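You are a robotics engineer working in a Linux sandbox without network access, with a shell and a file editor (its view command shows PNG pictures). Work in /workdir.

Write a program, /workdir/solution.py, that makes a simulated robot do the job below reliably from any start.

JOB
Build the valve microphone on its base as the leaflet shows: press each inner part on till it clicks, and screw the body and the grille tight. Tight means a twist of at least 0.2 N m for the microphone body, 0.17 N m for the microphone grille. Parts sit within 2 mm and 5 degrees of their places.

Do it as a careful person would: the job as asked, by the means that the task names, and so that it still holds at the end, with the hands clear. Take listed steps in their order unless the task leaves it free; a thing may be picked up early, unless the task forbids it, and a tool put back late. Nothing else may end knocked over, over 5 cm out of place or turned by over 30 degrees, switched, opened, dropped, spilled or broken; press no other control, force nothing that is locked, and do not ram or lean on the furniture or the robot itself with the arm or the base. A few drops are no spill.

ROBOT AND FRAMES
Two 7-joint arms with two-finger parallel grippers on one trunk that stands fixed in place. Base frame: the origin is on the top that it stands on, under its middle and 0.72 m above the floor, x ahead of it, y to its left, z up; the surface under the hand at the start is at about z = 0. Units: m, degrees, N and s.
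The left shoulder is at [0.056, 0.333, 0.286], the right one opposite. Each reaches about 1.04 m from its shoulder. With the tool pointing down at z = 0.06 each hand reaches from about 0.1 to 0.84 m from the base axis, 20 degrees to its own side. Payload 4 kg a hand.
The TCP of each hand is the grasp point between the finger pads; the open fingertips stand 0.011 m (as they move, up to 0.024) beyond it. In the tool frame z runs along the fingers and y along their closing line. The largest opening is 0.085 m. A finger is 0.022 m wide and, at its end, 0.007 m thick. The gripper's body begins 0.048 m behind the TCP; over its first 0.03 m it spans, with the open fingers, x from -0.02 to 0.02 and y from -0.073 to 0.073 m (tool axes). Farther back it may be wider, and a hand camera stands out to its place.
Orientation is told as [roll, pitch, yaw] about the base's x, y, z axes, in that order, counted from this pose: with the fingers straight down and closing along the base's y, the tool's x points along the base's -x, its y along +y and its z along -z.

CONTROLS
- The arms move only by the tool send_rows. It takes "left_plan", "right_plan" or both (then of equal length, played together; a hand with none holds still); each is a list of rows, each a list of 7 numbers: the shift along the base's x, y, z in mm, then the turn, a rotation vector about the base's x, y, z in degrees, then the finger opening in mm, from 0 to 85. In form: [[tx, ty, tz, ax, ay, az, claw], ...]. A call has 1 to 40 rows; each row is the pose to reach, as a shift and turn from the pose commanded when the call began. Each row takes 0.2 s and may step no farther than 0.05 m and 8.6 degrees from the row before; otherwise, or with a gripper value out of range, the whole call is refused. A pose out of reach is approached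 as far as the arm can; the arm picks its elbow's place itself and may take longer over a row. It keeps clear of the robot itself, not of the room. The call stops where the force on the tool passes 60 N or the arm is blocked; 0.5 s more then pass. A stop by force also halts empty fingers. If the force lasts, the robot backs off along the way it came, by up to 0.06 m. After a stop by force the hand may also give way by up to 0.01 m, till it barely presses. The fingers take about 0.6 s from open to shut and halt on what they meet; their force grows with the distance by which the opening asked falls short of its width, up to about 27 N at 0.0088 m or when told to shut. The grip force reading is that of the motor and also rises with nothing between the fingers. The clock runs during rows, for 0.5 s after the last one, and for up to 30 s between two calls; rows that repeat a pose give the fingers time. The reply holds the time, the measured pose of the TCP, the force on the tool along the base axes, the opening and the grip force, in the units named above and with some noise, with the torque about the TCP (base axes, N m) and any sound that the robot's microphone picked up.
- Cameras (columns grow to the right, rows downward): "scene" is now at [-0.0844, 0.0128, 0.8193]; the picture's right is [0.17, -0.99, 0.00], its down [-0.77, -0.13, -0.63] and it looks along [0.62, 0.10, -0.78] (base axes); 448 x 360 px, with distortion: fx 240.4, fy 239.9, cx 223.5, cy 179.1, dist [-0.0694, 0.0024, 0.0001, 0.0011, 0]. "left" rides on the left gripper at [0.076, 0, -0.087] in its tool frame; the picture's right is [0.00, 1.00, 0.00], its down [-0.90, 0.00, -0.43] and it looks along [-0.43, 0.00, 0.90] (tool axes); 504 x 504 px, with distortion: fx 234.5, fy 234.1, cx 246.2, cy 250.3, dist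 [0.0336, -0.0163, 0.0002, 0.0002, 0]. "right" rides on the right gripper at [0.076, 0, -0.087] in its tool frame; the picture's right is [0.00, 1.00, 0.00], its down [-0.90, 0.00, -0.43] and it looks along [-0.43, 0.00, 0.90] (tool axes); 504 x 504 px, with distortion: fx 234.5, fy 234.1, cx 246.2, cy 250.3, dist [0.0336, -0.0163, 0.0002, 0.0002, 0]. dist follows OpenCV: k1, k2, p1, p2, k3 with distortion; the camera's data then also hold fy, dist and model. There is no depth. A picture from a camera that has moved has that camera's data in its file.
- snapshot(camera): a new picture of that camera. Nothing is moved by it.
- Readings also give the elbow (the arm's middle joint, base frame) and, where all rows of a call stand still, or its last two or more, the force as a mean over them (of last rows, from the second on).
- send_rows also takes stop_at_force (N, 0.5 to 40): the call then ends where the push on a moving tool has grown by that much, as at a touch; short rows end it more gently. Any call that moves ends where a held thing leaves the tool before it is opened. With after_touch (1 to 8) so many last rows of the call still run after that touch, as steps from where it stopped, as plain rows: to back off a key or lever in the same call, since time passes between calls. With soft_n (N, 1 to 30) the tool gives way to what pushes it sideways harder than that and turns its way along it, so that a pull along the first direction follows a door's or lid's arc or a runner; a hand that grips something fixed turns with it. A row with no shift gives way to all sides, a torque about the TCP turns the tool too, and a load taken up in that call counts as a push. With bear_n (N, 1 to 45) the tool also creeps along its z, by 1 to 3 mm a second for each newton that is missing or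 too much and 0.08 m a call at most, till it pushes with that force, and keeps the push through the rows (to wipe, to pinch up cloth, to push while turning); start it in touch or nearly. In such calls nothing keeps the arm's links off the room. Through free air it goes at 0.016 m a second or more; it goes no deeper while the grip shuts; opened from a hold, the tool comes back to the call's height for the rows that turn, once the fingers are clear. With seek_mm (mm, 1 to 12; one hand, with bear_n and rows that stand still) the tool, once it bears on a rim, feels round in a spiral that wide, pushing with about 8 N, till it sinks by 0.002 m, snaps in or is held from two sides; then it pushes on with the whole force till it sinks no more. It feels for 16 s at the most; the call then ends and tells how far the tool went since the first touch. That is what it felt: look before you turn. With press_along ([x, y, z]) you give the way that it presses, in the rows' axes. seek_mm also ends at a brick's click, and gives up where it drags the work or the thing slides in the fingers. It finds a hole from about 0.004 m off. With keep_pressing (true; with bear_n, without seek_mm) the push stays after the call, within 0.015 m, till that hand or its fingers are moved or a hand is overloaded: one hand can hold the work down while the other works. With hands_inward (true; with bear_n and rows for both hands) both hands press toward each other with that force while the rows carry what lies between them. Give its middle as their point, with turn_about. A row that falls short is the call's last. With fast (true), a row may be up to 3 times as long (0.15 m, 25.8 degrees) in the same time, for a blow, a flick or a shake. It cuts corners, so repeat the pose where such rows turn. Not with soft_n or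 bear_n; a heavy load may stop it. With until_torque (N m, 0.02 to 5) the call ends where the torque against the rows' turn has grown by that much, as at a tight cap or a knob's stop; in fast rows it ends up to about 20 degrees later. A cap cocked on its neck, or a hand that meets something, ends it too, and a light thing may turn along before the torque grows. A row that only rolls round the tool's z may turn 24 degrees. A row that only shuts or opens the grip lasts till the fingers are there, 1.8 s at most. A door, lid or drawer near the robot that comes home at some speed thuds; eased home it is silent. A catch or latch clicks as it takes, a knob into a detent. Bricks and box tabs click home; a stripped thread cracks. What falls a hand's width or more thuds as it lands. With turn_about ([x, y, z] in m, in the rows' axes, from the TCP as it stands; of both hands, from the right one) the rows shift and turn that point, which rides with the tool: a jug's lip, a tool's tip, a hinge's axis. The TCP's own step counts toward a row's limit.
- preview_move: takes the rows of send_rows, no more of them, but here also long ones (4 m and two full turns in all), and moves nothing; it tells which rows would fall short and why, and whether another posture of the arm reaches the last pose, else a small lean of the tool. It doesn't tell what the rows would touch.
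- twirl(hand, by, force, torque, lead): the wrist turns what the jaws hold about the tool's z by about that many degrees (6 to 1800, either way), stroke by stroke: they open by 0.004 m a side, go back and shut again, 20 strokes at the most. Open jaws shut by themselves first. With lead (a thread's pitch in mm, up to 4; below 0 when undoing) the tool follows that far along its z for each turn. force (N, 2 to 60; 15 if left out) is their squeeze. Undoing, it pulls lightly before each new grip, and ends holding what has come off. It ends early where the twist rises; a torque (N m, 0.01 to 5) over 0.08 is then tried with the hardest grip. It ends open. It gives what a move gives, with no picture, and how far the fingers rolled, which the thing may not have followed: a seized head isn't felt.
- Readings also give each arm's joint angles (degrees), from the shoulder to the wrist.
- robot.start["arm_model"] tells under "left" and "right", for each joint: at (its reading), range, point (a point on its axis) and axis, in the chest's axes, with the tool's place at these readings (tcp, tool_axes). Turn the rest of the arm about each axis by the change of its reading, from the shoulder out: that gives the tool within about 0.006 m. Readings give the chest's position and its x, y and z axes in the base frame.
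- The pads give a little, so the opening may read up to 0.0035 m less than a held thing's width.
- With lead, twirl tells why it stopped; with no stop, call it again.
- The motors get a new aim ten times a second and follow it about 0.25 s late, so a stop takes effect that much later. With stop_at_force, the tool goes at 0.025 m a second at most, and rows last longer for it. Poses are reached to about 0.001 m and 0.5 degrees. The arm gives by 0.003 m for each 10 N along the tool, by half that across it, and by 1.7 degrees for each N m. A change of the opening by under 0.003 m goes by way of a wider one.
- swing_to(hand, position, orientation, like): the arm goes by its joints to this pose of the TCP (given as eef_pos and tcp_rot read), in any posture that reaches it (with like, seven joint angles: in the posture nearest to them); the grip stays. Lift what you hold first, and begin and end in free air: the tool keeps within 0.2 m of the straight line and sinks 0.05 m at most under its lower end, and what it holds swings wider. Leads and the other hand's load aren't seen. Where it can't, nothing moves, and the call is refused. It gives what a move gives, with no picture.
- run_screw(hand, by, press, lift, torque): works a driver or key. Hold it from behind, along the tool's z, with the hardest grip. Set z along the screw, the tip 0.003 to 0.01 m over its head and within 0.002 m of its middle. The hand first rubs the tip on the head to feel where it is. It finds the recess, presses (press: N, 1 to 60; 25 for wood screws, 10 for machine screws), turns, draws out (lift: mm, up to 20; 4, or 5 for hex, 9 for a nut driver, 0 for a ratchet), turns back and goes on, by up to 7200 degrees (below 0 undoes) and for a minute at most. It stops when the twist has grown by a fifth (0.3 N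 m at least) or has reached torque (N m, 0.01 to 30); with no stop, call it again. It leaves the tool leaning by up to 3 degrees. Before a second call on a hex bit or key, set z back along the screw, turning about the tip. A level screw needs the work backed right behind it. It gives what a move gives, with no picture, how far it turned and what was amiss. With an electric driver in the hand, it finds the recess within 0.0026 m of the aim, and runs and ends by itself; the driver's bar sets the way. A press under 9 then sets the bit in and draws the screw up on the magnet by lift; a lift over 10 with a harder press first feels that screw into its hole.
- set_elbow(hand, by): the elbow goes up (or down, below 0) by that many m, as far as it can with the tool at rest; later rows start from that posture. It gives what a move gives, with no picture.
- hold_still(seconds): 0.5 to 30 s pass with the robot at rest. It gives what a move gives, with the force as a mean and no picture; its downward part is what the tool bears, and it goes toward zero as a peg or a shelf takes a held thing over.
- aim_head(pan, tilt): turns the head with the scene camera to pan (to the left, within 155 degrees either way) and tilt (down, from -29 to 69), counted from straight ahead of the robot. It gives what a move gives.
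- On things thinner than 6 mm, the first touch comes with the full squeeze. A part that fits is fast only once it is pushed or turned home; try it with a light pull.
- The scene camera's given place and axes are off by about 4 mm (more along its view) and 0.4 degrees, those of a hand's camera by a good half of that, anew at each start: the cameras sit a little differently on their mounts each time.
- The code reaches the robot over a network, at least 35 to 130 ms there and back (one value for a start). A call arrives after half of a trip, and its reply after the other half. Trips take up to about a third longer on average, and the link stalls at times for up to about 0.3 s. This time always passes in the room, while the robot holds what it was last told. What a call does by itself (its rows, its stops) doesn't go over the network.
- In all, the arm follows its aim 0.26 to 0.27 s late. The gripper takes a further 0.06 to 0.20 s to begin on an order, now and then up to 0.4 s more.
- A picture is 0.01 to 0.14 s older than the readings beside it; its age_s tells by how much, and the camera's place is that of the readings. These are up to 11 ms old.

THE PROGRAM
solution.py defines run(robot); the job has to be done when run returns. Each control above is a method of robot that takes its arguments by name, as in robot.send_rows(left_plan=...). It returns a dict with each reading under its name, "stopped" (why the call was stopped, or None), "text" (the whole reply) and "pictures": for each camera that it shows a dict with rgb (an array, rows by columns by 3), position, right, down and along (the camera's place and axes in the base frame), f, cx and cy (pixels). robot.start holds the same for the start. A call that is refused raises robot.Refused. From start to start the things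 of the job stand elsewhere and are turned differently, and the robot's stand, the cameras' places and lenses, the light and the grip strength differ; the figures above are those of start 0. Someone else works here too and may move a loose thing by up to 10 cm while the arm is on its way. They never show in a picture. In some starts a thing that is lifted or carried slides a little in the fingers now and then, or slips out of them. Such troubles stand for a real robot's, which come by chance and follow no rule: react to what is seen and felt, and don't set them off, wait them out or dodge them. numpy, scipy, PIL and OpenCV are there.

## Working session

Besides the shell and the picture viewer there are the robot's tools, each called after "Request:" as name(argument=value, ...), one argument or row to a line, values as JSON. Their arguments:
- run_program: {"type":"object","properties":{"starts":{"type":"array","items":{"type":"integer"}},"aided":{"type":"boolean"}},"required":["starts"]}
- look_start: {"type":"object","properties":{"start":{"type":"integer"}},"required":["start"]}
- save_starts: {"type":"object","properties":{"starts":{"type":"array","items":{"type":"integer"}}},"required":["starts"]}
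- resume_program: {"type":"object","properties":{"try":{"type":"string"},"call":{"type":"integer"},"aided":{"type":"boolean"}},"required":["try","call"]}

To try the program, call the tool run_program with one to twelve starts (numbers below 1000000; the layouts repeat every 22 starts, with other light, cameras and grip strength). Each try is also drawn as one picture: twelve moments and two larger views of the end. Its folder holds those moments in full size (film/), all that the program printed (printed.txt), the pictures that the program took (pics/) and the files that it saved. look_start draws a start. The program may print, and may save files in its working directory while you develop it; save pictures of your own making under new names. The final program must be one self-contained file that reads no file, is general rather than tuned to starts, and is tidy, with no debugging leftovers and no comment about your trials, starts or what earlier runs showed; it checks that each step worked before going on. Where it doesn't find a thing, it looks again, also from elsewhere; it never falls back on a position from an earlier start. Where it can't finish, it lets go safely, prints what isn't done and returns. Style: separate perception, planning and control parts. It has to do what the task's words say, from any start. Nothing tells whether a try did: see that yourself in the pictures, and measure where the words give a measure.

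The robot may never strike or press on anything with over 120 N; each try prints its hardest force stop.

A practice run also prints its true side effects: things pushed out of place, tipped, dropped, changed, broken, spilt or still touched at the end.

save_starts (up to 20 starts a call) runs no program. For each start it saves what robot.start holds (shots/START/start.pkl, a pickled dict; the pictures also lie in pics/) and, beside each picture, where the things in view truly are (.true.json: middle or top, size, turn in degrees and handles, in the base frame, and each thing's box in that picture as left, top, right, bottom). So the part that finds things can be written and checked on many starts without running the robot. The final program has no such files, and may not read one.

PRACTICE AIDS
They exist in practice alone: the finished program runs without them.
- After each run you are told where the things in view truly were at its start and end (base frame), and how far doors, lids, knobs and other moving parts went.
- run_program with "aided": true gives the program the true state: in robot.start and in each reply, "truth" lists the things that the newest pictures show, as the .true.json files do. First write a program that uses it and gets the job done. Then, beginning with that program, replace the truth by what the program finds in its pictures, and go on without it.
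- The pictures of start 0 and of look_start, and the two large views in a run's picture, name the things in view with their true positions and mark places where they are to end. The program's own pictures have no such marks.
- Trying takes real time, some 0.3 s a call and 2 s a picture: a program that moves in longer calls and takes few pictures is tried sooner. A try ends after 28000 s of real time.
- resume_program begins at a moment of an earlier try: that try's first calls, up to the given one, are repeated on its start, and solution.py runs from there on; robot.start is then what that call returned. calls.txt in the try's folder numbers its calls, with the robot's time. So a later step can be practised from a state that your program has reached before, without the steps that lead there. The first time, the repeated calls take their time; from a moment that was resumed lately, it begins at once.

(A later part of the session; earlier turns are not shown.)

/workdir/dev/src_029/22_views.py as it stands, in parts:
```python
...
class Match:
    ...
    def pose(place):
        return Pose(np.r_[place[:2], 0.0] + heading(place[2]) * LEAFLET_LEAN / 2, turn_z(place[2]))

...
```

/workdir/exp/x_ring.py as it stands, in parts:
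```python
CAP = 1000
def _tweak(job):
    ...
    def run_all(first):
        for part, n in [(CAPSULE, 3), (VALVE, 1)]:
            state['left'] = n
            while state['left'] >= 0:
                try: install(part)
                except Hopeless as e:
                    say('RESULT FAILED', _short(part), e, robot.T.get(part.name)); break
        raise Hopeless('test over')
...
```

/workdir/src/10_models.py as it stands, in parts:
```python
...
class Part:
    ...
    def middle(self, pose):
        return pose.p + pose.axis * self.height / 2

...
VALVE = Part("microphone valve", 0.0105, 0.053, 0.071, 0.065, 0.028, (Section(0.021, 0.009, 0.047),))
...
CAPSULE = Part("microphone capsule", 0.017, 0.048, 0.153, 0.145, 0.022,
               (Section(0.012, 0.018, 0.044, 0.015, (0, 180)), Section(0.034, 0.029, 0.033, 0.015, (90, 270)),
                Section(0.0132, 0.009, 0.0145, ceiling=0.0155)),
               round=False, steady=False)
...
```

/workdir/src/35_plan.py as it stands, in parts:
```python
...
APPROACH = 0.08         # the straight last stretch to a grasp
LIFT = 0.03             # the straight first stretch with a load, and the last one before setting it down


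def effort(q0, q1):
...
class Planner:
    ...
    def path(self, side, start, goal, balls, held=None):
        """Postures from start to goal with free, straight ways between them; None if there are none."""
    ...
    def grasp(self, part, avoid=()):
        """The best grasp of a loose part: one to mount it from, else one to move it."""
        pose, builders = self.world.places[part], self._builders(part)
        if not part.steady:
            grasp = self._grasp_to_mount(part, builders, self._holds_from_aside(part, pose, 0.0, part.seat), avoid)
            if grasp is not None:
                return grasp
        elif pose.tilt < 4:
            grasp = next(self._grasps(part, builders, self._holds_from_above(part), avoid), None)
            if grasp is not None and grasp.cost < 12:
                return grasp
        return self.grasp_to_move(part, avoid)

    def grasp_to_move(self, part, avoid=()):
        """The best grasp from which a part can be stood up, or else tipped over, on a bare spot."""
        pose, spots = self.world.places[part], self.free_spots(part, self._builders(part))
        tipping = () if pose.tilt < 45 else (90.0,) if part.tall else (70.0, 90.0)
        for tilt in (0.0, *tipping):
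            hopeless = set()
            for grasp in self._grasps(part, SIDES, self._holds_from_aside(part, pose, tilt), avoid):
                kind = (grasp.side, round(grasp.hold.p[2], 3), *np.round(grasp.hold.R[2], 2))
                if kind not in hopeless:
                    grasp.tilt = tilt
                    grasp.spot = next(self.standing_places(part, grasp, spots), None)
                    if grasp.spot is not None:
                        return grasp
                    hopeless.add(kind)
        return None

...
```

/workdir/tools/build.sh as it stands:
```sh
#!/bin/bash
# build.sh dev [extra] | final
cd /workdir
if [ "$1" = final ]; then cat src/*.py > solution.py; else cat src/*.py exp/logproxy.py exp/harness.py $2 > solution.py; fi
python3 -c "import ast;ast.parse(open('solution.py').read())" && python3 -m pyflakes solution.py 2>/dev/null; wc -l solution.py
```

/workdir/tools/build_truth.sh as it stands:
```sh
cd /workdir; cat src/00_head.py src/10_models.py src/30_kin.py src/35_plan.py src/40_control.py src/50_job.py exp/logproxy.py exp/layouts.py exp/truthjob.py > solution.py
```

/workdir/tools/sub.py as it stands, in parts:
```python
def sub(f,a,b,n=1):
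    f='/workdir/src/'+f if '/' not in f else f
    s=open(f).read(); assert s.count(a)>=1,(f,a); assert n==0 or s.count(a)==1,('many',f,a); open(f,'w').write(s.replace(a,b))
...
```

```bash
cd /workdir && python3 - <<'E'
import sys; sys.path.insert(0,'tools')
from sub import sub
sub('35_plan.py','''part, pose, 0.0, part.seat), avoid)
            if grasp is not None:
''','''part, pose, 0.0, part.seat), avoid)
            propped_up = pose.tilt > 45 and part.middle(pose)[2] > 0.01
            if propped_up and (grasp is None or grasp.cost > AWKWARD):
                choices = filter(None, (grasp, self.grasp_to_move(part, avoid, (90.0,))))
                grasp = min(choices, key=lambda choice: choice.cost, default=None)
            if grasp is not None:
''')
sub('35_plan.py','grasp is not None and grasp.cost < 12:','grasp is not None and grasp.cost < AWKWARD:')
sub('35_plan.py','''before setting it down
''','''before setting it down
AWKWARD = 12            # if its grasp costs more, a part is better moved to a bare spot first
''')
sub('35_plan.py','def grasp_to_move(self, part, avoid=()):','def grasp_to_move(self, part, avoid=(), tilts=None):')
sub('35_plan.py','for tilt in (0.0, *tipping):','for tilt in tilts or (0.0, *tipping):')
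sub('exp/x_ring.py','CAP = 1000','CAP = 750')
sub('exp/x_ring.py','[(CAPSULE, 3), (VALVE, 1)]','[(CAPSULE, 3)]')
E
(timeout 120 python3 dev/t73.py runs/033_start29[012] > /tmp/a.txt 2>&1 & timeout 120 python3 dev/t73.py runs/033_start28[678] > /tmp/b.txt 2>&1; wait); cat /tmp/a.txt /tmp/b.txt | cut -d'|' -f1,2; tools/build.sh dev exp/x_ring.py
```

```text
290 [0.285, -0.158, 0.023] tilt 86/104 roll 28 was None 0.2s | now ('left', 5.7, 0.0132, 0.037, 90, 90.0, True, 'y-tilt 2') 
290 [0.332, -0.144, 0.016] tilt 82/96 roll -40 was None 0.1s | now ('left', 7.9, 0.0132, 0.037, 90, 90.0, True, 'y-tilt -5') 
291 [0.725, 0.263, 0.02] tilt 79/72 roll 29 was ('left', 18.3, 0.034, 0.046, 'slant 3 | now ('left', 13.7, 0.0132, 0.025, 90, 90.0, True, 'y-tilt -15') 
291 [0.732, 0.263, 0.02] tilt 74/73 roll 25 was ('right', 29.0, 0.012, 0.024, 'slant  | now ('left', 15.3, 0.034, 0.046, 45, 0.0, False, 'y-tilt 25') 
291 [0.736, 0.263, 0.02] tilt 76/74 roll 25 was ('left', 17.9, 0.034, 0.046, 'slant 6 | now ('left', 19.5, 0.034, 0.046, 0, 0.0, False, 'y-tilt 25') 
292 [0.203, 0.165, 0.021] tilt 89/101 roll 13 was ('left', 11.5, 0.034, 0.058, 'slant 4 | now ('right', 7.0, 0.0132, 0.037, 90, 90.0, True, 'y-tilt 2') 
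292 [0.235, 0.193, 0.016] tilt 90/92 roll 4 was ('left', 13.8, 0.034, 0.058, 'slant 4 | now ('left', 9.7, 0.034, 0.058, 45, 0.0, False, 'y-tilt -4') 
292 [0.144, 0.174, 0.018] tilt 87/81 roll -19 was None 0.1s | now ('right', 6.3, 0.0132, 0.037, 90, 90.0, True, 'y-tilt 4') 
286 [0.279, 0.126, 0.023] tilt 64/63 roll -64 was ('left', 3.1, 0.012, 0.036, 'slant 45 | now ('left', 3.9, 0.012, 0.036, 45, 0.0, False, 'y-tilt 0') 
286 [0.323, 0.148, 0.025] tilt 64/85 roll -64 was ('left', 3.5, 0.012, 0.036, 'slant 45 | now ('left', 4.1, 0.012, 0.036, 45, 0.0, False, 'y-tilt -0') 
286 [0.313, 0.258, 0.013] tilt 90/108 roll -5 was None 0.0s | now None 
286 [0.315, 0.261, 0.007] tilt 91/92 roll 2 was ('right', 9.9, 0.034, 0.058, 'slant 9 | now ('left', 8.7, 0.0132, 0.037, 90, 90.0, True, 'y-tilt 2') 
286 [0.211, 0.03, 0.007] tilt 93/92 roll -1 was ('left', 15.0, 0.034, 0.058, 'slant 9 | now ('left', 13.5, 0.034, 0.058, 90, 0.0, False, 'y-tilt -1') 
287 [0.25, 0.151, 0.02] tilt 83/78 roll 37 was ('left', 21.7, 0.012, 0.024, 'slant 3 | now ('right', 7.9, 0.0132, 0.037, 90, 90.0, True, 'y-tilt 7') 
287 [0.307, 0.126, 0.014] tilt 86/101 roll -28 was None 0.1s | now ('right', 7.6, 0.0132, 0.037, 90, 90.0, True, 'y-tilt 2') 
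287 [0.188, 0.138, 0.019] tilt 88/89 roll -19 was ('left', 17.8, 0.034, 0.058, 'slant 9 | now ('right', 6.0, 0.0132, 0.037, 90, 90.0, True, 'y-tilt -4') 
288 [0.491, -0.278, 0.007] tilt 90/92 roll 0 was ('right', 11.5, 0.034, 0.058, 'slant  | now ('right', 12.0, 0.034, 0.058, 90, 0.0, False, 'y-tilt -0') 
288 [0.494, 0.281, 0.021] tilt 101/100 roll -14 was ('left', 17.5, 0.034, 0.058, 'slant 9 | now ('left', 5.2, 0.0132, 0.037, 90, 90.0, True, 'y-tilt -0') 
288 [0.532, 0.324, 0.012] tilt 84/69 roll -21 was None 0.1s | now ('left', 7.3, 0.0132, 0.037, 90, 90.0, True, 'y-tilt 6') 
2398 solution.py
```

```bash
cd /workdir && ls -d runs/03[3-9]* && wc -l solution.py && grep -c "_tweak" solution.py; diff -r src dev/src_029 | grep -c '^[<>]'; ls /tmp/bash_jobs.*/ | tail -3
```

```text
runs/033_start286
runs/033_start287
runs/033_start288
runs/033_start290
runs/033_start291
runs/033_start292
2398 solution.py
3
62
c5c2736150eb
e3aafdd81ecf
```

Request:
run_program(
  starts=[309,310,312,313,314],
  aided=true,
)

```text
start 309: the program ran to its end; ended at 508 s after 210 calls; force stops 0; side effects: vmic grille on the floor; picture: runs/034_start309/film.png
truly, at the start (base frame, m): microphone base middle [0.489, 0.2, 0.018], turned 112.0 degrees; output transformer middle [0.667, 0.131, 0.017], turned -173.0 degrees; round circuit board middle [0.748, 0.176, 0.019], turned -156.0 degrees; microphone valve middle [0.799, 0.278, 0.027], turned 128.0 degrees; valve damper middle [0.944, 0.135, 0.008], turned -37.0 degrees; microphone body middle [0.394, 0.049, 0.057], turned -35.0 degrees; capsule mount middle [0.264, 0.019, 0.011], turned -77.0 degrees; microphone capsule middle [0.31, 0.19, 0.024], turned -113.0 degrees; microphone grille middle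 [0.201, 0.281, 0.037], turned 111.0 degrees; microphone leaflet middle [0.609, -0.194, 0.133], turned 179.0 degrees; microphone shell board middle [0.219, 0.126, 0.01], turned 180.0 degrees
truly, at the end (base frame, m): microphone base middle [0.489, 0.2, 0.018], turned 112.0 degrees; output transformer middle [0.667, 0.131, 0.017], turned -173.0 degrees; round circuit board middle [0.748, 0.176, 0.019], turned -156.0 degrees; microphone valve middle [0.799, 0.278, 0.027], turned 128.0 degrees; microphone body middle [0.394, 0.049, 0.057], turned -35.0 degrees; capsule mount middle [0.264, 0.019, 0.011], turned -77.0 degrees; microphone capsule middle [0.208, 0.234, 0.009], turned 35.0 degrees; microphone grille middle [0.268, 0.685, -0.694], turned 76.0 degrees
Trying again: the microphone grille slipped out of the fingers.
Trying again: the microphone grille slipped out of the fingers.
Trying again: no hand can take the microphone capsule.
Trying again: no hand can take the microphone capsule.
Trying again: no hand can take the microphone capsule.
Trying again: no hand can take the microphone capsule.
Giving up: test over.
Not mounted: output transformer, round circuit board, microphone valve, valve damper, microphone body, capsule mount, microphone capsule, microphone grille.

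start 310: the program ran to its end; ended at 486 s after 223 calls; force stops 0; side effects: none; picture: runs/034_start310/film.png
truly, at the start (base frame, m): microphone base middle [0.575, -0.097, 0.018], turned -174.0 degrees; output transformer middle [0.457, -0.514, 0.017], turned 119.0 degrees; round circuit board middle [0.453, -0.415, 0.019], turned -72.0 degrees; microphone valve middle [0.456, -0.25, 0.027], turned -173.0 degrees; valve damper middle [0.386, -0.416, 0.012], turned -110.0 degrees; microphone body middle [0.349, 0.029, 0.057], turned 134.0 degrees; capsule mount middle [0.46, 0.152, 0.02], turned -11.0 degrees; microphone capsule middle [0.341, 0.255, 0.024], turned 56.0 degrees; microphone grille middle [0.595, 0.158, 0.037], turned -87.0 degrees; microphone insides board middle [0.48, -0.39, 0.009], turned 90.0 degrees; microphone shell board middle [0.48, 0.23, 0.01], turned 90.0 degrees; microphone leaflet middle [0.178, -0.045, 0.133], turned 86.0 degrees
truly, at the end (base frame, m): microphone base middle [0.575, -0.097, 0.018], turned -174.0 degrees; output transformer middle [0.457, -0.514, 0.017], turned 119.0 degrees; round circuit board middle [0.453, -0.415, 0.019], turned -72.0 degrees; microphone valve middle [0.456, -0.25, 0.027], turned -173.0 degrees; valve damper middle [0.386, -0.416, 0.012], turned -110.0 degrees; microphone body middle [0.349, 0.029, 0.057], turned 134.0 degrees; capsule mount middle [0.46, 0.152, 0.02], turned -11.0 degrees; microphone capsule middle [0.629, -0.297, 0.007], turned 85.0 degrees; microphone grille middle [0.595, 0.158, 0.037], turned -87.0 degrees
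Trying again: the microphone capsule slipped out of the fingers.
Giving up: test over.
Not mounted: output transformer, round circuit board, microphone valve, valve damper, microphone body, capsule mount, microphone capsule, microphone grille.

start 312: the program ran to its end; ended at 651 s after 244 calls; force stops 0; side effects: none; picture: runs/034_start312/film.png
truly, at the start (base frame, m): microphone base middle [0.509, -0.021, 0.018], turned 67.0 degrees; output transformer middle [0.276, -0.249, 0.02], turned -29.0 degrees; round circuit board middle [0.12, -0.141, 0.014], turned 47.0 degrees; microphone valve middle [0.331, -0.225, 0.027], turned -24.0 degrees; valve damper middle [0.402, 0.086, 0.008], turned -63.0 degrees; microphone body middle [0.684, 0.264, 0.066], turned -41.0 degrees; capsule mount middle [0.699, 0.182, 0.02], turned -58.0 degrees; microphone capsule middle [0.461, 0.201, 0.024], turned -28.0 degrees; microphone grille middle [0.538, 0.165, 0.037], turned 148.0 degrees; microphone leaflet middle [0.224, 0.207, 0.133], turned 44.0 degrees; microphone shell board middle [0.692, 0.263, 0.01], turned 27.0 degrees; microphone insides board middle [0.239, -0.15, 0.009], turned 44.0 degrees
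truly, at the end (base frame, m): microphone base middle [0.509, -0.021, 0.018], turned 67.0 degrees; output transformer middle [0.276, -0.249, 0.02], turned -29.0 degrees; round circuit board middle [0.12, -0.141, 0.014], turned 47.0 degrees; microphone valve middle [0.331, -0.225, 0.027], turned -24.0 degrees; valve damper middle [0.402, 0.086, 0.008], turned -63.0 degrees; microphone body middle [0.684, 0.264, 0.066], turned -41.0 degrees; capsule mount middle [0.699, 0.182, 0.02], turned -58.0 degrees; microphone capsule middle [0.451, 0.15, 0.024], turned -45.0 degrees; microphone grille middle [0.538, 0.165, 0.037], turned 148.0 degrees
Giving up: test over.
Not mounted: output transformer, round circuit board, microphone valve, valve damper, microphone body, capsule mount, microphone capsule, microphone grille.

start 313: the program ran to its end; ended at 750 s after 362 calls; force stops 0; side effects: none; picture: runs/034_start313/film.png
truly, at the start (base frame, m): microphone base middle [0.473, 0.116, 0.018], turned 177.0 degrees; output transformer middle [0.272, -0.142, 0.026], turned -62.0 degrees; round circuit board middle [0.371, 0.005, 0.01], turned 123.0 degrees; microphone valve middle [0.298, 0.079, 0.027], turned -143.0 degrees; valve damper middle [0.482, -0.206, 0.008], turned 127.0 degrees; microphone body middle [0.8, 0.233, 0.057], turned -20.0 degrees; capsule mount middle [0.794, 0.377, 0.015], turned 31.0 degrees; microphone capsule middle [0.675, 0.129, 0.024], turned 92.0 degrees; microphone grille middle [0.627, 0.204, 0.037], turned 66.0 degrees; microphone insides board middle [0.246, -0.147, 0.009], turned 37.0 degrees
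truly, at the end (base frame, m): microphone base middle [0.473, 0.116, 0.018], turned 177.0 degrees; output transformer middle [0.272, -0.142, 0.026], turned -62.0 degrees; round circuit board middle [0.371, 0.005, 0.01], turned 123.0 degrees; microphone valve middle [0.298, 0.079, 0.027], turned -143.0 degrees; valve damper middle [0.482, -0.206, 0.008], turned 127.0 degrees; microphone body middle [0.66, 0.06, 0.057], turned -51.0 degrees; capsule mount middle [0.796, 0.376, 0.015], turned 35.0 degrees; microphone capsule middle [0.724, 0.193, 0.01], turned -146.0 degrees; microphone grille middle [0.627, 0.204, 0.037], turned 66.0 degrees; microphone shell board middle [0.704, 0.323, 0.01], turned 46.0 degrees
Trying again: the fingers met something on their way to the microphone capsule.
Trying again: the fingers met something on their way to the microphone capsule.
Trying again: the fingers did not close on the microphone capsule.
Trying again: the fingers did not close on the microphone capsule.
Trying again: the fingers did not close on the microphone capsule.
Trying again: the fingers met something on their way to the microphone capsule.
Trying again: the fingers did not close on the microphone capsule.
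CRASH SystemExit('dev time cap')

start 314: the program ran to its end; ended at 645 s after 293 calls; force stops 0; side effects: none; picture: runs/034_start314/film.png
truly, at the start (base frame, m): microphone base middle [0.596, 0.131, 0.018], turned 4.0 degrees; output transformer middle [0.67, -0.002, 0.017], turned -41.0 degrees; round circuit board middle [0.765, 0.288, 0.01], turned 116.0 degrees; microphone valve middle [0.578, 0.019, 0.027], turned -60.0 degrees; valve damper middle [0.734, 0.132, 0.008], turned -110.0 degrees; microphone body middle [0.351, 0.258, 0.057], turned 176.0 degrees; capsule mount middle [0.173, -0.01, 0.011], turned 133.0 degrees; microphone capsule middle [0.1, 0.155, 0.024], turned -162.0 degrees; microphone grille middle [0.498, 0.299, 0.037], turned 60.0 degrees; microphone leaflet middle [0.541, -0.181, 0.133], turned -167.0 degrees; microphone shell board middle [0.22, 0.13, 0.01], turned 180.0 degrees
truly, at the end (base frame, m): microphone base middle [0.596, 0.131, 0.018], turned 4.0 degrees; output transformer middle [0.67, -0.002, 0.017], turned -41.0 degrees; round circuit board middle [0.765, 0.288, 0.01], turned 116.0 degrees; microphone valve middle [0.578, 0.019, 0.027], turned -60.0 degrees; valve damper middle [0.734, 0.132, 0.008], turned -110.0 degrees; microphone body middle [0.351, 0.258, 0.057], turned 176.0 degrees; capsule mount middle [0.173, -0.01, 0.011], turned 133.0 degrees; microphone capsule middle [0.432, 0.054, 0.007], turned -118.0 degrees; microphone grille middle [0.498, 0.299, 0.037], turned 60.0 degrees
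Trying again: the fingers did not close on the microphone capsule.
Giving up: test over.
Not mounted: output transformer, round circuit board, microphone valve, valve damper, microphone body, capsule mount, microphone capsule, microphone grille.
```

```bash
cd /workdir && cp dev/final_029.py solution.py && sed -i 's/033_/034_/' dev/t66.py && python3 dev/t66.py | cut -c1-200; grep -h "RESULT" runs/034_*/log.txt | cut -c1-100 | sort | uniq -c; grep -h -B4 "did not close" runs/034_start31[34]/log.txt | grep -v "^--" | cut -c1-190; grep -n -B9 "grille slipped" runs/034_start309/log.txt | cut -c1-250
```

```text
runs/034_start309

  z=24 err=[-0.3, -0.4, -0.0] tilt 0/0 (left, 1.0, 0.012, 0.036, slant 0) RESULT fetched 
  z=9 err=[-1.9, -2.1, 1.4] tilt 88/80 None 
  z=9 err=[-0.4, -0.4, -0.2] tilt 82/80 None 
  z=9 err=[-0.5, -0.4, 0.6] tilt 82/80 None X no hand can take the mi 
  z=9 err=[-0.5, -0.5, 0.2] tilt 80/80 None X no hand can take the mi 
  z=9 err=[-0.5, -0.4, 0.4] tilt 82/80 None X no hand can take the mi 
  z=9 err=[-0.4, -0.5, 0.2] tilt 81/80 None X no hand can take the mi RESULT FAILED  
runs/034_start310

  z=24 err=[0.2, 0.2, -0.0] tilt 0/0 (right, 1.4, 0.012, 0.036, slant 0) RESULT fetched 
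  z=20 err=[-0.3, 0.6, -0.2] tilt 93/93 (right, 4.4, 0.0132, 0.037, slant 90, [0.65, -0.3, 0.01], 90.0) X the microphone capsule  
  z=19 err=[0.2, 0.4, 0.9] tilt 88/87 (right, 8.5, 0.0132, 0.037, slant 90, [0.65, -0.3, 0.01], 90.0) touch tips 6/6 
  z=7 err=[0.2, 0.1, 0.3] tilt 90/92 (right, 12.8, 0.034, 0.058, slant 90) RESULT fetched 
  z=16 err=[0.1, 0.2, -0.5] tilt 91/92 (right, 9.0, 0.034, 0.058, slant 90) RESULT fetched 
  z=19 err=[-0.2, 0.1, 0.2] tilt 83/79 (right, 5.3, 0.0132, 0.037, slant 90, [0.65, -0.3, 0.01], 90.0) touch tips 6/6 
  z=7 err=[-0.1, 0.4, 0.0] tilt 90/92 (right, 11.4, 0.034, 0.058, slant 90) RESULT fetched 
runs/034_start312

  z=24 err=[-0.4, -0.1, -0.0] tilt 0/0 (right, 4.0, 0.012, 0.036, slant 0) RESULT fetched 
  z=23 err=[-0.6, -0.4, -0.1] tilt 65/63 (left, 3.9, 0.012, 0.036, slant 60) RESULT fetched 
  z=23 err=[-0.6, -0.7, 0.1] tilt 64/63 (left, 4.3, 0.012, 0.036, slant 60) RESULT fetched 
  z=16 err=[-0.3, 0.2, -0.1] tilt 92/92 (right, 11.4, 0.034, 0.058, slant 45) touch tips 17/17 RESULT fetched 
runs/034_start313

  z=24 err=[-0.7, 0.1, -0.0] tilt 0/0 (left, 0.8, 0.012, 0.036, slant 0) RESULT fetched 
  z=16 err=[0.0, -0.6, 0.4] tilt 91/92 (left, 10.1, 0.034, 0.058, slant 45) touch tips 15/17 X the fingers met somethi 
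  z=16 err=[-0.5, 0.3, 0.1] tilt 91/92 (left, 11.1, 0.034, 0.058, slant 45) touch tips 19/15 X the fingers met somethi 
  z=16 err=[-1.0, -0.2, -0.1] tilt 92/92 (left, 5.7, 0.0132, 0.037, slant 90, [0.64, 0.07, 0.01], 90.0) touch tips 16/17 
  z=7 err=[-0.4, -0.3, 0.7] tilt 92/92 (left, 8.4, 0.034, 0.058, slant 90) RESULT fetched 
  z=22 err=[-0.4, 1.3, -4.0] tilt 90/101 (left, 8.9, 0.0132, 0.037, slant 90, [0.64, 0.07, 0.01], 90.0) touch tips 1/1 
  z=7 err=[-0.1, 0.1, 1.3] tilt 95/92 (left, 8.1, 0.034, 0.058, slant 90) RESULT fetched 
  z=10 err=[0.3, 10.3, 2.6] tilt 89/76 (left, 12.5, 0.0132, 0.025, slant 90, [0.68, 0.05, 0.01], 90.0) touch tips 16/9 X the fingers did not clo 
  z=10 err=[1.8, 9.5, 2.4] tilt 89/76 (left, 15.9, 0.0132, 0.025, slant 90, [0.68, 0.05, 0.01], 90.0) touch tips 16/8 X the fingers did not clo 
  z=10 err=[-9.0, 0.9, 2.8] tilt 88/76 (left, 7.6, 0.0132, 0.037, slant 90, [0.68, 0.05, 0.01], 90.0) X the fingers did not clo 
  z=10 err=[-0.7, -0.1, 3.3] tilt 88/76 (left, 7.1, 0.0132, 0.037, slant 90, [0.68, 0.05, 0.01], 90.0) touch tips 16/15 X the fingers met somethi 
  z=10 err=[2.0, 10.1, 2.4] tilt 88/76 None 
  z=10 err=[-8.7, 0.0, 2.4] tilt 89/76 (left, 11.5, 0.0132, 0.037, slant 90, [0.59, -0.07, 0.01], 90.0) X the fingers did not clo 
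  z=10 err=[-0.2, 12.1, 2.5] tilt 88/76 (left, 11.1, 0.0132, 0.037, slant 90, [0.56, 0.27, 0.01], 90.0) 
runs/034_start314

  z=24 err=[-0.8, -0.0, -0.0] tilt 0/0 (left, 4.3, 0.034, 0.058, slant 30) RESULT fetched 
  z=11 err=[-0.1, -0.8, 1.0] tilt 86/82 (right, 8.9, 0.0132, 0.037, slant 90, [0.35, 0.1, 0.01], 90.0) touch tips 9/11 X the fingers did not clo 
  z=11 err=[0.2, -0.1, 0.3] tilt 87/83 (right, 10.8, 0.0132, 0.037, slant 90, [0.35, 0.07, 0.01], 90.0) touch tips 7/7 
  z=7 err=[0.3, -0.4, -0.0] tilt 90/92 (left, 11.2, 0.034, 0.058, slant 90) RESULT fetched 
  z=13 err=[-2.3, -0.3, -1.0] tilt 89/95 (right, 8.4, 0.0132, 0.037, slant 90, [0.35, 0.1, 0.01], 90.0) touch tips 11/11 
  z=7 err=[0.7, -0.5, 0.6] tilt 91/92 (left, 11.2, 0.034, 0.058, slant 90) RESULT fetched 
  z=19 err=[-2.2, 0.1, -3.0] tilt 90/76 (left, 9.3, 0.034, 0.058, slant 45) 
  z=19 err=[-0.3, -0.6, 1.9] tilt 81/76 (right, 15.4, 0.0132, 0.037, slant 90, [0.37, 0.14, 0.01], 90.0) touch tips 6/6 
  z=7 err=[-0.6, -0.1, -0.2] tilt 90/92 (left, 13.6, 0.034, 0.058, slant 90) 
  z=7 err=[-0.8, 0.1, 0.8] tilt 90/92 (left, 8.6, 0.034, 0.058, slant 90) RESULT fetched 
      1 # RESULT FAILED capsule the microphone capsule could not be mounted {'name': 'microphone capsule', '
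      3 # RESULT fetched capsule 0
      4 # RESULT fetched capsule 1
      4 # RESULT fetched capsule 2
      5 # RESULT fetched capsule 3
235 t=495.7  l 2x[-0.0,0.0,0.2,0.0,0.0,0.0,25.2]  p=[0.7409,0.2245,0.0365] r=[13.5,-1.4,-137.9] F=[0.8,0.1,-0.3] M=[0.03,-0.01,0.01] o=0.025 q=[4,61,0,59,-13,52,-39] 
236 t=497.3  l 3x[0.0,0.0,0.0,0.0,0.0,0.0,3.2]  p=[0.741,0.2245,0.0365] r=[13.5,-1.4,-137.9] F=[0.5,-0.1,0.7] M=[-0.02,-0.02,-0.01] o=0.0037 q=[4,61,0,59,-13,52,-39] 
237 t=498.9  l 3x[0.0,0.0,0.0,0.0,0.0,0.0,25.2]  p=[0.741,0.2245,0.0366] r=[13.5,-1.4,-137.9] F=[-0.1,0.0,0.6] M=[0.02,0.02,0.0] o=0.0258 q=[4,61,0,59,-13,52,-39] 
238 t=500.1  l 3x[-11.4,14.5,72.1,-0.1,0.0,-0.1,25.2]  p=[0.7283,0.2387,0.1076] r=[13.5,-1.4,-137.9] F=[-0.2,-0.1,0.3] M=[0.01,0.03,0.02] o=0.0258 q=[3,54,0,60,-12,58,-39] 
# PRINT Trying again: the fingers did not close on the microphone capsule.
258 t=539.8  l 2x[-0.0,0.0,0.2,0.0,0.0,0.0,25.2]  p=[0.7411,0.2233,0.0365] r=[13.7,-1.4,-142.5] F=[0.8,-0.4,0.6] M=[0.01,0.05,0.0] o=0.0258 q=[4,61,-1,58,-13,54,-34] 
259 t=541.4  l 3x[0.0,0.0,0.0,0.0,0.0,0.0,3.2]  p=[0.7411,0.2233,0.0364] r=[13.7,-1.4,-142.5] F=[-0.4,-0.1,0.5] M=[-0.03,0.0,0.03] o=0.0028 q=[4,61,-1,58,-13,54,-34] 
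260 t=543.0  l 3x[0.0,0.0,0.0,0.0,0.0,0.0,25.2]  p=[0.7411,0.2233,0.0364] r=[13.7,-1.4,-142.5] F=[-0.7,-0.6,0.3] M=[0.01,0.01,0.02] o=0.0248 q=[4,61,-1,58,-13,54,-34] 
261 t=544.3  l 3x[-9.3,15.3,72.1,-0.1,0.0,0.1,25.2]  p=[0.7308,0.2391,0.1094] r=[13.7,-1.4,-142.5] F=[0.2,-0.1,-0.1] M=[0.0,0.0,-0.02] o=0.0248 q=[2,54,0,58,-13,60,-34] 
# PRINT Trying again: the fingers did not close on the microphone capsule.
278 t=580.0  l 5x[0.3,0.3,-12.9,0.0,0.0,0.0,37.2] {'stop_at_force': 3.0} p=[0.7015,0.1763,0.0315] r=[2.0,-1.8,51.1] F=[0.6,0.0,0.5] M=[0.01,-0.01,0.0] o=0.0376 q=[14,64,-2,50,4,67,112] 
279 t=581.6  l 3x[0.0,0.0,0.0,0.0,0.0,0.0,3.2]  p=[0.7016,0.1763,0.0316] r=[2.0,-1.8,51.1] F=[-0.6,-0.6,0.4] M=[0.0,-0.02,-0.01] o=0.0032 q=[14,64,-2,50,4,67,112] 
280 t=583.3  l 3x[0.0,0.0,0.0,0.0,0.0,0.0,37.2]  p=[0.7016,0.1763,0.0316] r=[2.0,-1.8,51.1] F=[0.5,-1.0,0.8] M=[0.02,-0.01,0.0] o=0.0372 q=[14,64,-2,50,4,67,112] 
281 t=584.7  l 4x[1.1,-3.1,80.0,-0.3,0.1,-0.0,37.2]  p=[0.7012,0.1737,0.1123] r=[2.0,-1.8,51.1] F=[-1.1,0.7,0.6] M=[0.02,0.0,-0.03] o=0.0372 q=[14,59,-2,45,5,76,113] 
# PRINT Trying again: the fingers did not close on the microphone capsule.
343 t=713.6  l 4x[0.0,0.4,-10.9,0.0,0.0,0.0,37.2] {'stop_at_force': 3.0} p=[0.7019,0.1789,0.0316] r=[1.1,-1.3,49.6] F=[-1.0,-0.3,0.9] M=[0.0,-0.01,-0.01] o=0.0376 q=[13,64,-2,51,4,66,115] 
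344 t=715.2  l 3x[0.0,0.0,0.0,0.0,0.0,0.0,3.2]  p=[0.7022,0.1781,0.0322] r=[1.3,-1.6,49.4] F=[0.2,-0.6,0.4] M=[0.01,0.01,-0.01] o=0.0029 q=[13,64,-2,51,4,66,115] 
345 t=716.8  l 3x[0.0,0.0,0.0,0.0,0.0,0.0,37.2]  p=[0.7022,0.1781,0.0322] r=[1.3,-1.6,49.4] F=[0.3,-1.3,-0.6] M=[0.01,-0.02,0.0] o=0.0371 q=[13,64,-2,51,4,66,115] 
346 t=718.1  l 3x[-0.8,-2.5,79.0,-0.2,0.1,0.1,37.2]  p=[0.7007,0.176,0.1109] r=[1.3,-1.4,49.3] F=[0.5,-0.5,-0.7] M=[0.03,-0.02,-0.03] o=0.0369 q=[13,59,-3,47,4,75,115] 
# PRINT Trying again: the fingers did not close on the microphone capsule.
79 t=191.8  r 2x[0.1,-0.1,1.3,0.0,0.0,0.0,37.2]  p=[0.1205,0.0975,0.0346] r=[-3.6,3.7,-106.5] F=[1.1,0.5,-0.3] M=[0.03,0.06,-0.01] o=0.0374 q=[79,38,-1,113,-6,25,0] 
80 t=193.6  r 3x[0.0,0.0,0.0,0.0,0.0,0.0,3.2]  p=[0.1201,0.098,0.0373] r=[-3.5,3.8,-106.4] F=[-0.7,-0.7,5.6] M=[0.05,-0.03,0.02] o=0.0002 q=[79,38,-1,113,-6,25,0] 
81 t=195.6  r 3x[0.0,0.0,0.0,0.0,0.0,0.0,37.2]  p=[0.1202,0.098,0.0376] r=[-3.6,3.9,-106.4] F=[-0.3,-0.5,0.3] M=[-0.01,0.01,-0.03] o=0.0368 q=[79,37,-1,113,-6,25,0] 
82 t=196.9  r 3x[3.0,-6.7,72.1,-0.2,0.1,-0.0,37.2]  p=[0.1234,0.0907,0.1061] r=[-3.5,3.7,-106.4] F=[0.4,0.2,-0.7] M=[0.01,0.02,0.04] o=0.0368 q=[79,29,0,111,-5,36,-1] 
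# PRINT Trying again: the fingers did not close on the microphone capsule.
132-# settle grille True [0.78] err=[-0.1, -0.3, 0.0] tilt 0/0
133-85 t=191.0  r 3x[0.3,-0.0,-33.3,-0.2,-0.0,0.2,76.0]  p=[0.2003,0.2812,0.1058] r=[0.0,-0.2,-104.7] F=[-0.1,1.2,-0.1] M=[-0.03,0.0,-0.01] o=0.0762 q=[76,54,-2,59,2,68,-3] 
134-86 snapshot right pre microphone grille
135-# settle grille True [0.82] err=[-0.3, -0.5, 0.0] tilt 0/0
136-87 t=193.5  r 8x[0.6,0.5,-26.8,0.0,0.0,0.0,76.0] {'stop_at_force': 3.0} p=[0.2014,0.2818,0.08] r=[0.1,-0.2,-104.7] F=[-0.1,0.2,0.6] M=[-0.03,-0.02,0.01] o=0.0762 q=[76,55,-2,60,2,65,-2] 
137-88 t=195.5  r 7x[-0.5,-0.1,-20.5,0.0,0.0,0.0,76.0] {'stop_at_force': 3.0} p=[0.2014,0.2824,0.0598] r=[0.1,-0.2,-104.7] F=[0.4,0.0,0.1] M=[0.03,0.02,0.01] o=0.0762 q=[76,57,-2,61,2,62,-3] 
138-89 t=197.2  r 3x[0.0,0.0,0.0,0.0,0.0,0.0,42.0]  p=[0.2014,0.2825,0.0599] r=[0.0,-0.2,-104.7] F=[0.0,0.4,0.5] M=[-0.02,0.01,0.03] o=0.0514 q=[76,57,-2,61,2,62,-3] 
139-90 t=198.6  r 4x[0.0,0.0,30.0,0.0,0.0,0.0,42.0]  p=[0.2009,0.2831,0.0938] r=[0.0,0.1,-104.7] F=[-0.6,0.9,3.6] M=[0.04,-0.04,-0.01] o=0.0427 q=[76,54,-2,60,2,66,-3] 
140-91 t=200.7  r 3x[0.0,0.0,0.0,0.0,0.0,0.0,76.0]  p=[0.2009,0.2831,0.0939] r=[0.0,0.1,-104.7] F=[0.8,-0.8,-0.3] M=[0.0,-0.02,-0.03] o=0.0767 q=[76,54,-2,60,2,66,-3] 
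141:# PRINT Trying again: the microphone grille slipped out of the fingers.
--
172-113 t=246.2  r 3x[-0.4,0.2,-33.1,0.0,0.0,0.0,76.0]  p=[0.2004,0.2819,0.1067] r=[0.0,0.0,-105.0] F=[0.5,0.7,-0.1] M=[0.01,-0.04,-0.02] o=0.0766 q=[76,53,-1,59,1,67,-2] 
173-114 snapshot right pre microphone grille
174-# settle grille True [0.8] err=[-0.4, -0.3, 0.0] tilt 0/0
175-115 t=248.7  r 8x[0.4,-0.1,-27.7,0.0,0.0,0.0,76.0] {'stop_at_force': 3.0} p=[0.2013,0.2812,0.0788] r=[0.0,0.0,-105.0] F=[0.0,-0.1,0.3] M=[0.0,0.0,-0.02] o=0.0766 q=[76,55,-1,61,1,64,-2] 
176-116 t=250.6  r 6x[-0.5,0.6,-19.3,0.0,0.0,0.0,76.0] {'stop_at_force': 3.0} p=[0.2015,0.2819,0.0593] r=[0.0,0.0,-105.0] F=[0.8,0.5,0.3] M=[0.03,-0.02,0.02] o=0.0766 q=[76,57,-1,62,1,62,-2] 
177-117 t=252.2  r 3x[0.0,0.0,0.0,0.0,0.0,0.0,42.0]  p=[0.2014,0.2819,0.0595] r=[0.0,0.0,-105.0] F=[-0.4,0.6,1.6] M=[0.01,0.0,0.0] o=0.0519 q=[76,57,-1,62,1,62,-2] 
178-118 t=253.6  r 4x[0.0,0.0,30.0,0.0,0.0,0.0,42.0]  p=[0.2013,0.2808,0.0915] r=[0.0,0.0,-105.0] F=[-0.2,0.7,-0.7] M=[-0.01,0.02,0.01] o=0.0519 q=[76,54,-1,60,1,65,-2] 
179-119 t=255.0 swing_to r   p=[0.2013,0.2809,0.1716] r=[-0.1,0.0,-105.0] F=[-0.5,-0.1,-0.4] M=[-0.01,-0.01,0.01] o=0.0423 q=[76,50,-2,54,1,76,-2] ['heard: thud']
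180-120 t=256.7  r 3x[0.0,0.0,0.0,0.0,0.0,0.0,76.0]  p=[0.2013,0.281,0.1714] r=[0.0,0.0,-105.0] F=[-0.4,0.6,-1.3] M=[0.01,-0.01,0.03] o=0.0763 q=[76,50,-2,54,1,76,-2] ['heard: thud']
181:# PRINT Trying again: the microphone grille slipped out of the fingers.
```

```bash
cd /workdir && tools/build.sh final && cp solution.py dev/final_035.py && rm -rf dev/src_035 && cp -r src dev/src_035 && awk 'length>120' solution.py | wc -l && grep -c -E "_tweak|truth|open\(|pickle" solution.py; diff dev/final_029.py solution.py | grep '^>'
```

```text
2277 solution.py
0
0
>     ceiling: float = 1.0    # the pads have to stay below this, where the part is wider above
>                (Section(0.012, 0.018, 0.044, 0.015, (0, 180)), Section(0.034, 0.029, 0.033, 0.015, (90, 270)),
>                 Section(0.0132, 0.009, 0.0145, ceiling=0.0155)),
>         upper = [SHOULDER[side] + share * (elbow - SHOULDER[side]) for share in np.linspace(0.45, 0.85, 5)]
>         lower = [elbow + share * (wrist - elbow) for share in np.linspace(0.0, 1.0, 9)]
>         radii = np.r_[balls[:, 3], np.linspace(0.055, 0.06, 5), np.linspace(0.065, 0.045, 9).clip(0.052)]
>     "pins": [(50, -58, 4, 2, 33, 2.5, 4), (50, -42, 18, -12, 30, 3.5, 6)],
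>     "glass": [(50, -75, 7, 5, 45, 2.5, 5), (50, -78, 13, -1, 42, 3.5, 6)],
> SHARES = {"mat": 0.7, "wood": 0.12, "paper": 0.05, "dark": 0.05, "pins": 0.001, "glass": 0.001}     # of a picture
> COMMONNESS = np.array([SHARES.get(name, 0.01) for name in MATERIALS], np.float32)
>     VALVE: [Lathe((0, 0), (6, 0, "pins"), (6, 17, "pins"), (9.2, 17, "pins"), (9.2, 17.6), (6.7, 17.6, "glass"),
>                   (6.7, 39, "glass"), (9.2, 39, "glass"), (9.2, 39.6), (0, 39.6, "glass")),
>             Lathe((0, 43.8), (9.9, 43.8), (9.9, 49.5, "glass"), (7, 53, "glass"), (0, 53.5, "glass")),
>     VALVE: Telltale(("anode", "steel"), 0.27, 0.8, 0.9),
>         spin = 2 if known.tilt < 4 else 0       # one view does not show well how a lying part has rolled
>         near, far = (refine(part, pose, [view], 0.0008, spin=spin)
>                      for pose in (known, refine(part, known, [view], 0.003, spin=2 * spin).pose))
> AWKWARD = 12            # if its grasp costs more, a part is better moved to a bare spot first
>     def spare_depth(self, part):
>         """How far the tool may stop short of this grasp and still hold the part."""
>         section = next(section for section in part.sections if section.width == self.width)
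>         x, _, z = self.hold.to_local(np.linspace(section.low, section.high, 40)[:, None] * UP).T
>         depths = finger_reach(self.width) - z[np.abs(x) < 0.011]
>         return depths[depths > 0].mean() + (0.001 if part.round else 0.003)
> 
>             propped_up = pose.tilt > 45 and part.middle(pose)[2] > 0.01
>             if propped_up and (grasp is None or grasp.cost > AWKWARD):
>                 choices = filter(None, (grasp, self.grasp_to_move(part, avoid, (90.0,))))
>                 grasp = min(choices, key=lambda choice: choice.cost, default=None)
>             if grasp is not None and grasp.cost < AWKWARD:
>     def grasp_to_move(self, part, avoid=(), tilts=None):
>         for tilt in tilts or (0.0, *tipping):
>         up, ground = pose.R[2], max(lowest(part, pose), 0.0)
>             pad = holds.to_world(np.stack(grid((-0.011, 0.011), 0.0, (reach, reach - 0.035)), axis=-1))[..., 2]
>             floor = max(section.floor, part.entry - part.seat) if support else section.floor
>                     & (pad.min(axis=1) >= floor) & (pad.max(axis=1) <= section.ceiling))
>             cost = cost[index] + 12 * np.abs(holds.R[..., 1] @ up) + 300 * np.maximum(ground + 0.004 - clear, 0)
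>         if any(arm.feel_to(tool.backed(back), 0.004) for back in (clearing / 2, 0.0)):
>             advance = finger_reach(grasp.width) - finger_reach(grasp.opening)       # of the fingertips as they shut
>             arm.move_to(arm.pose.backed(advance))
>             if length(arm.pose.p - tool.p) > grasp.spare_depth(part):
```

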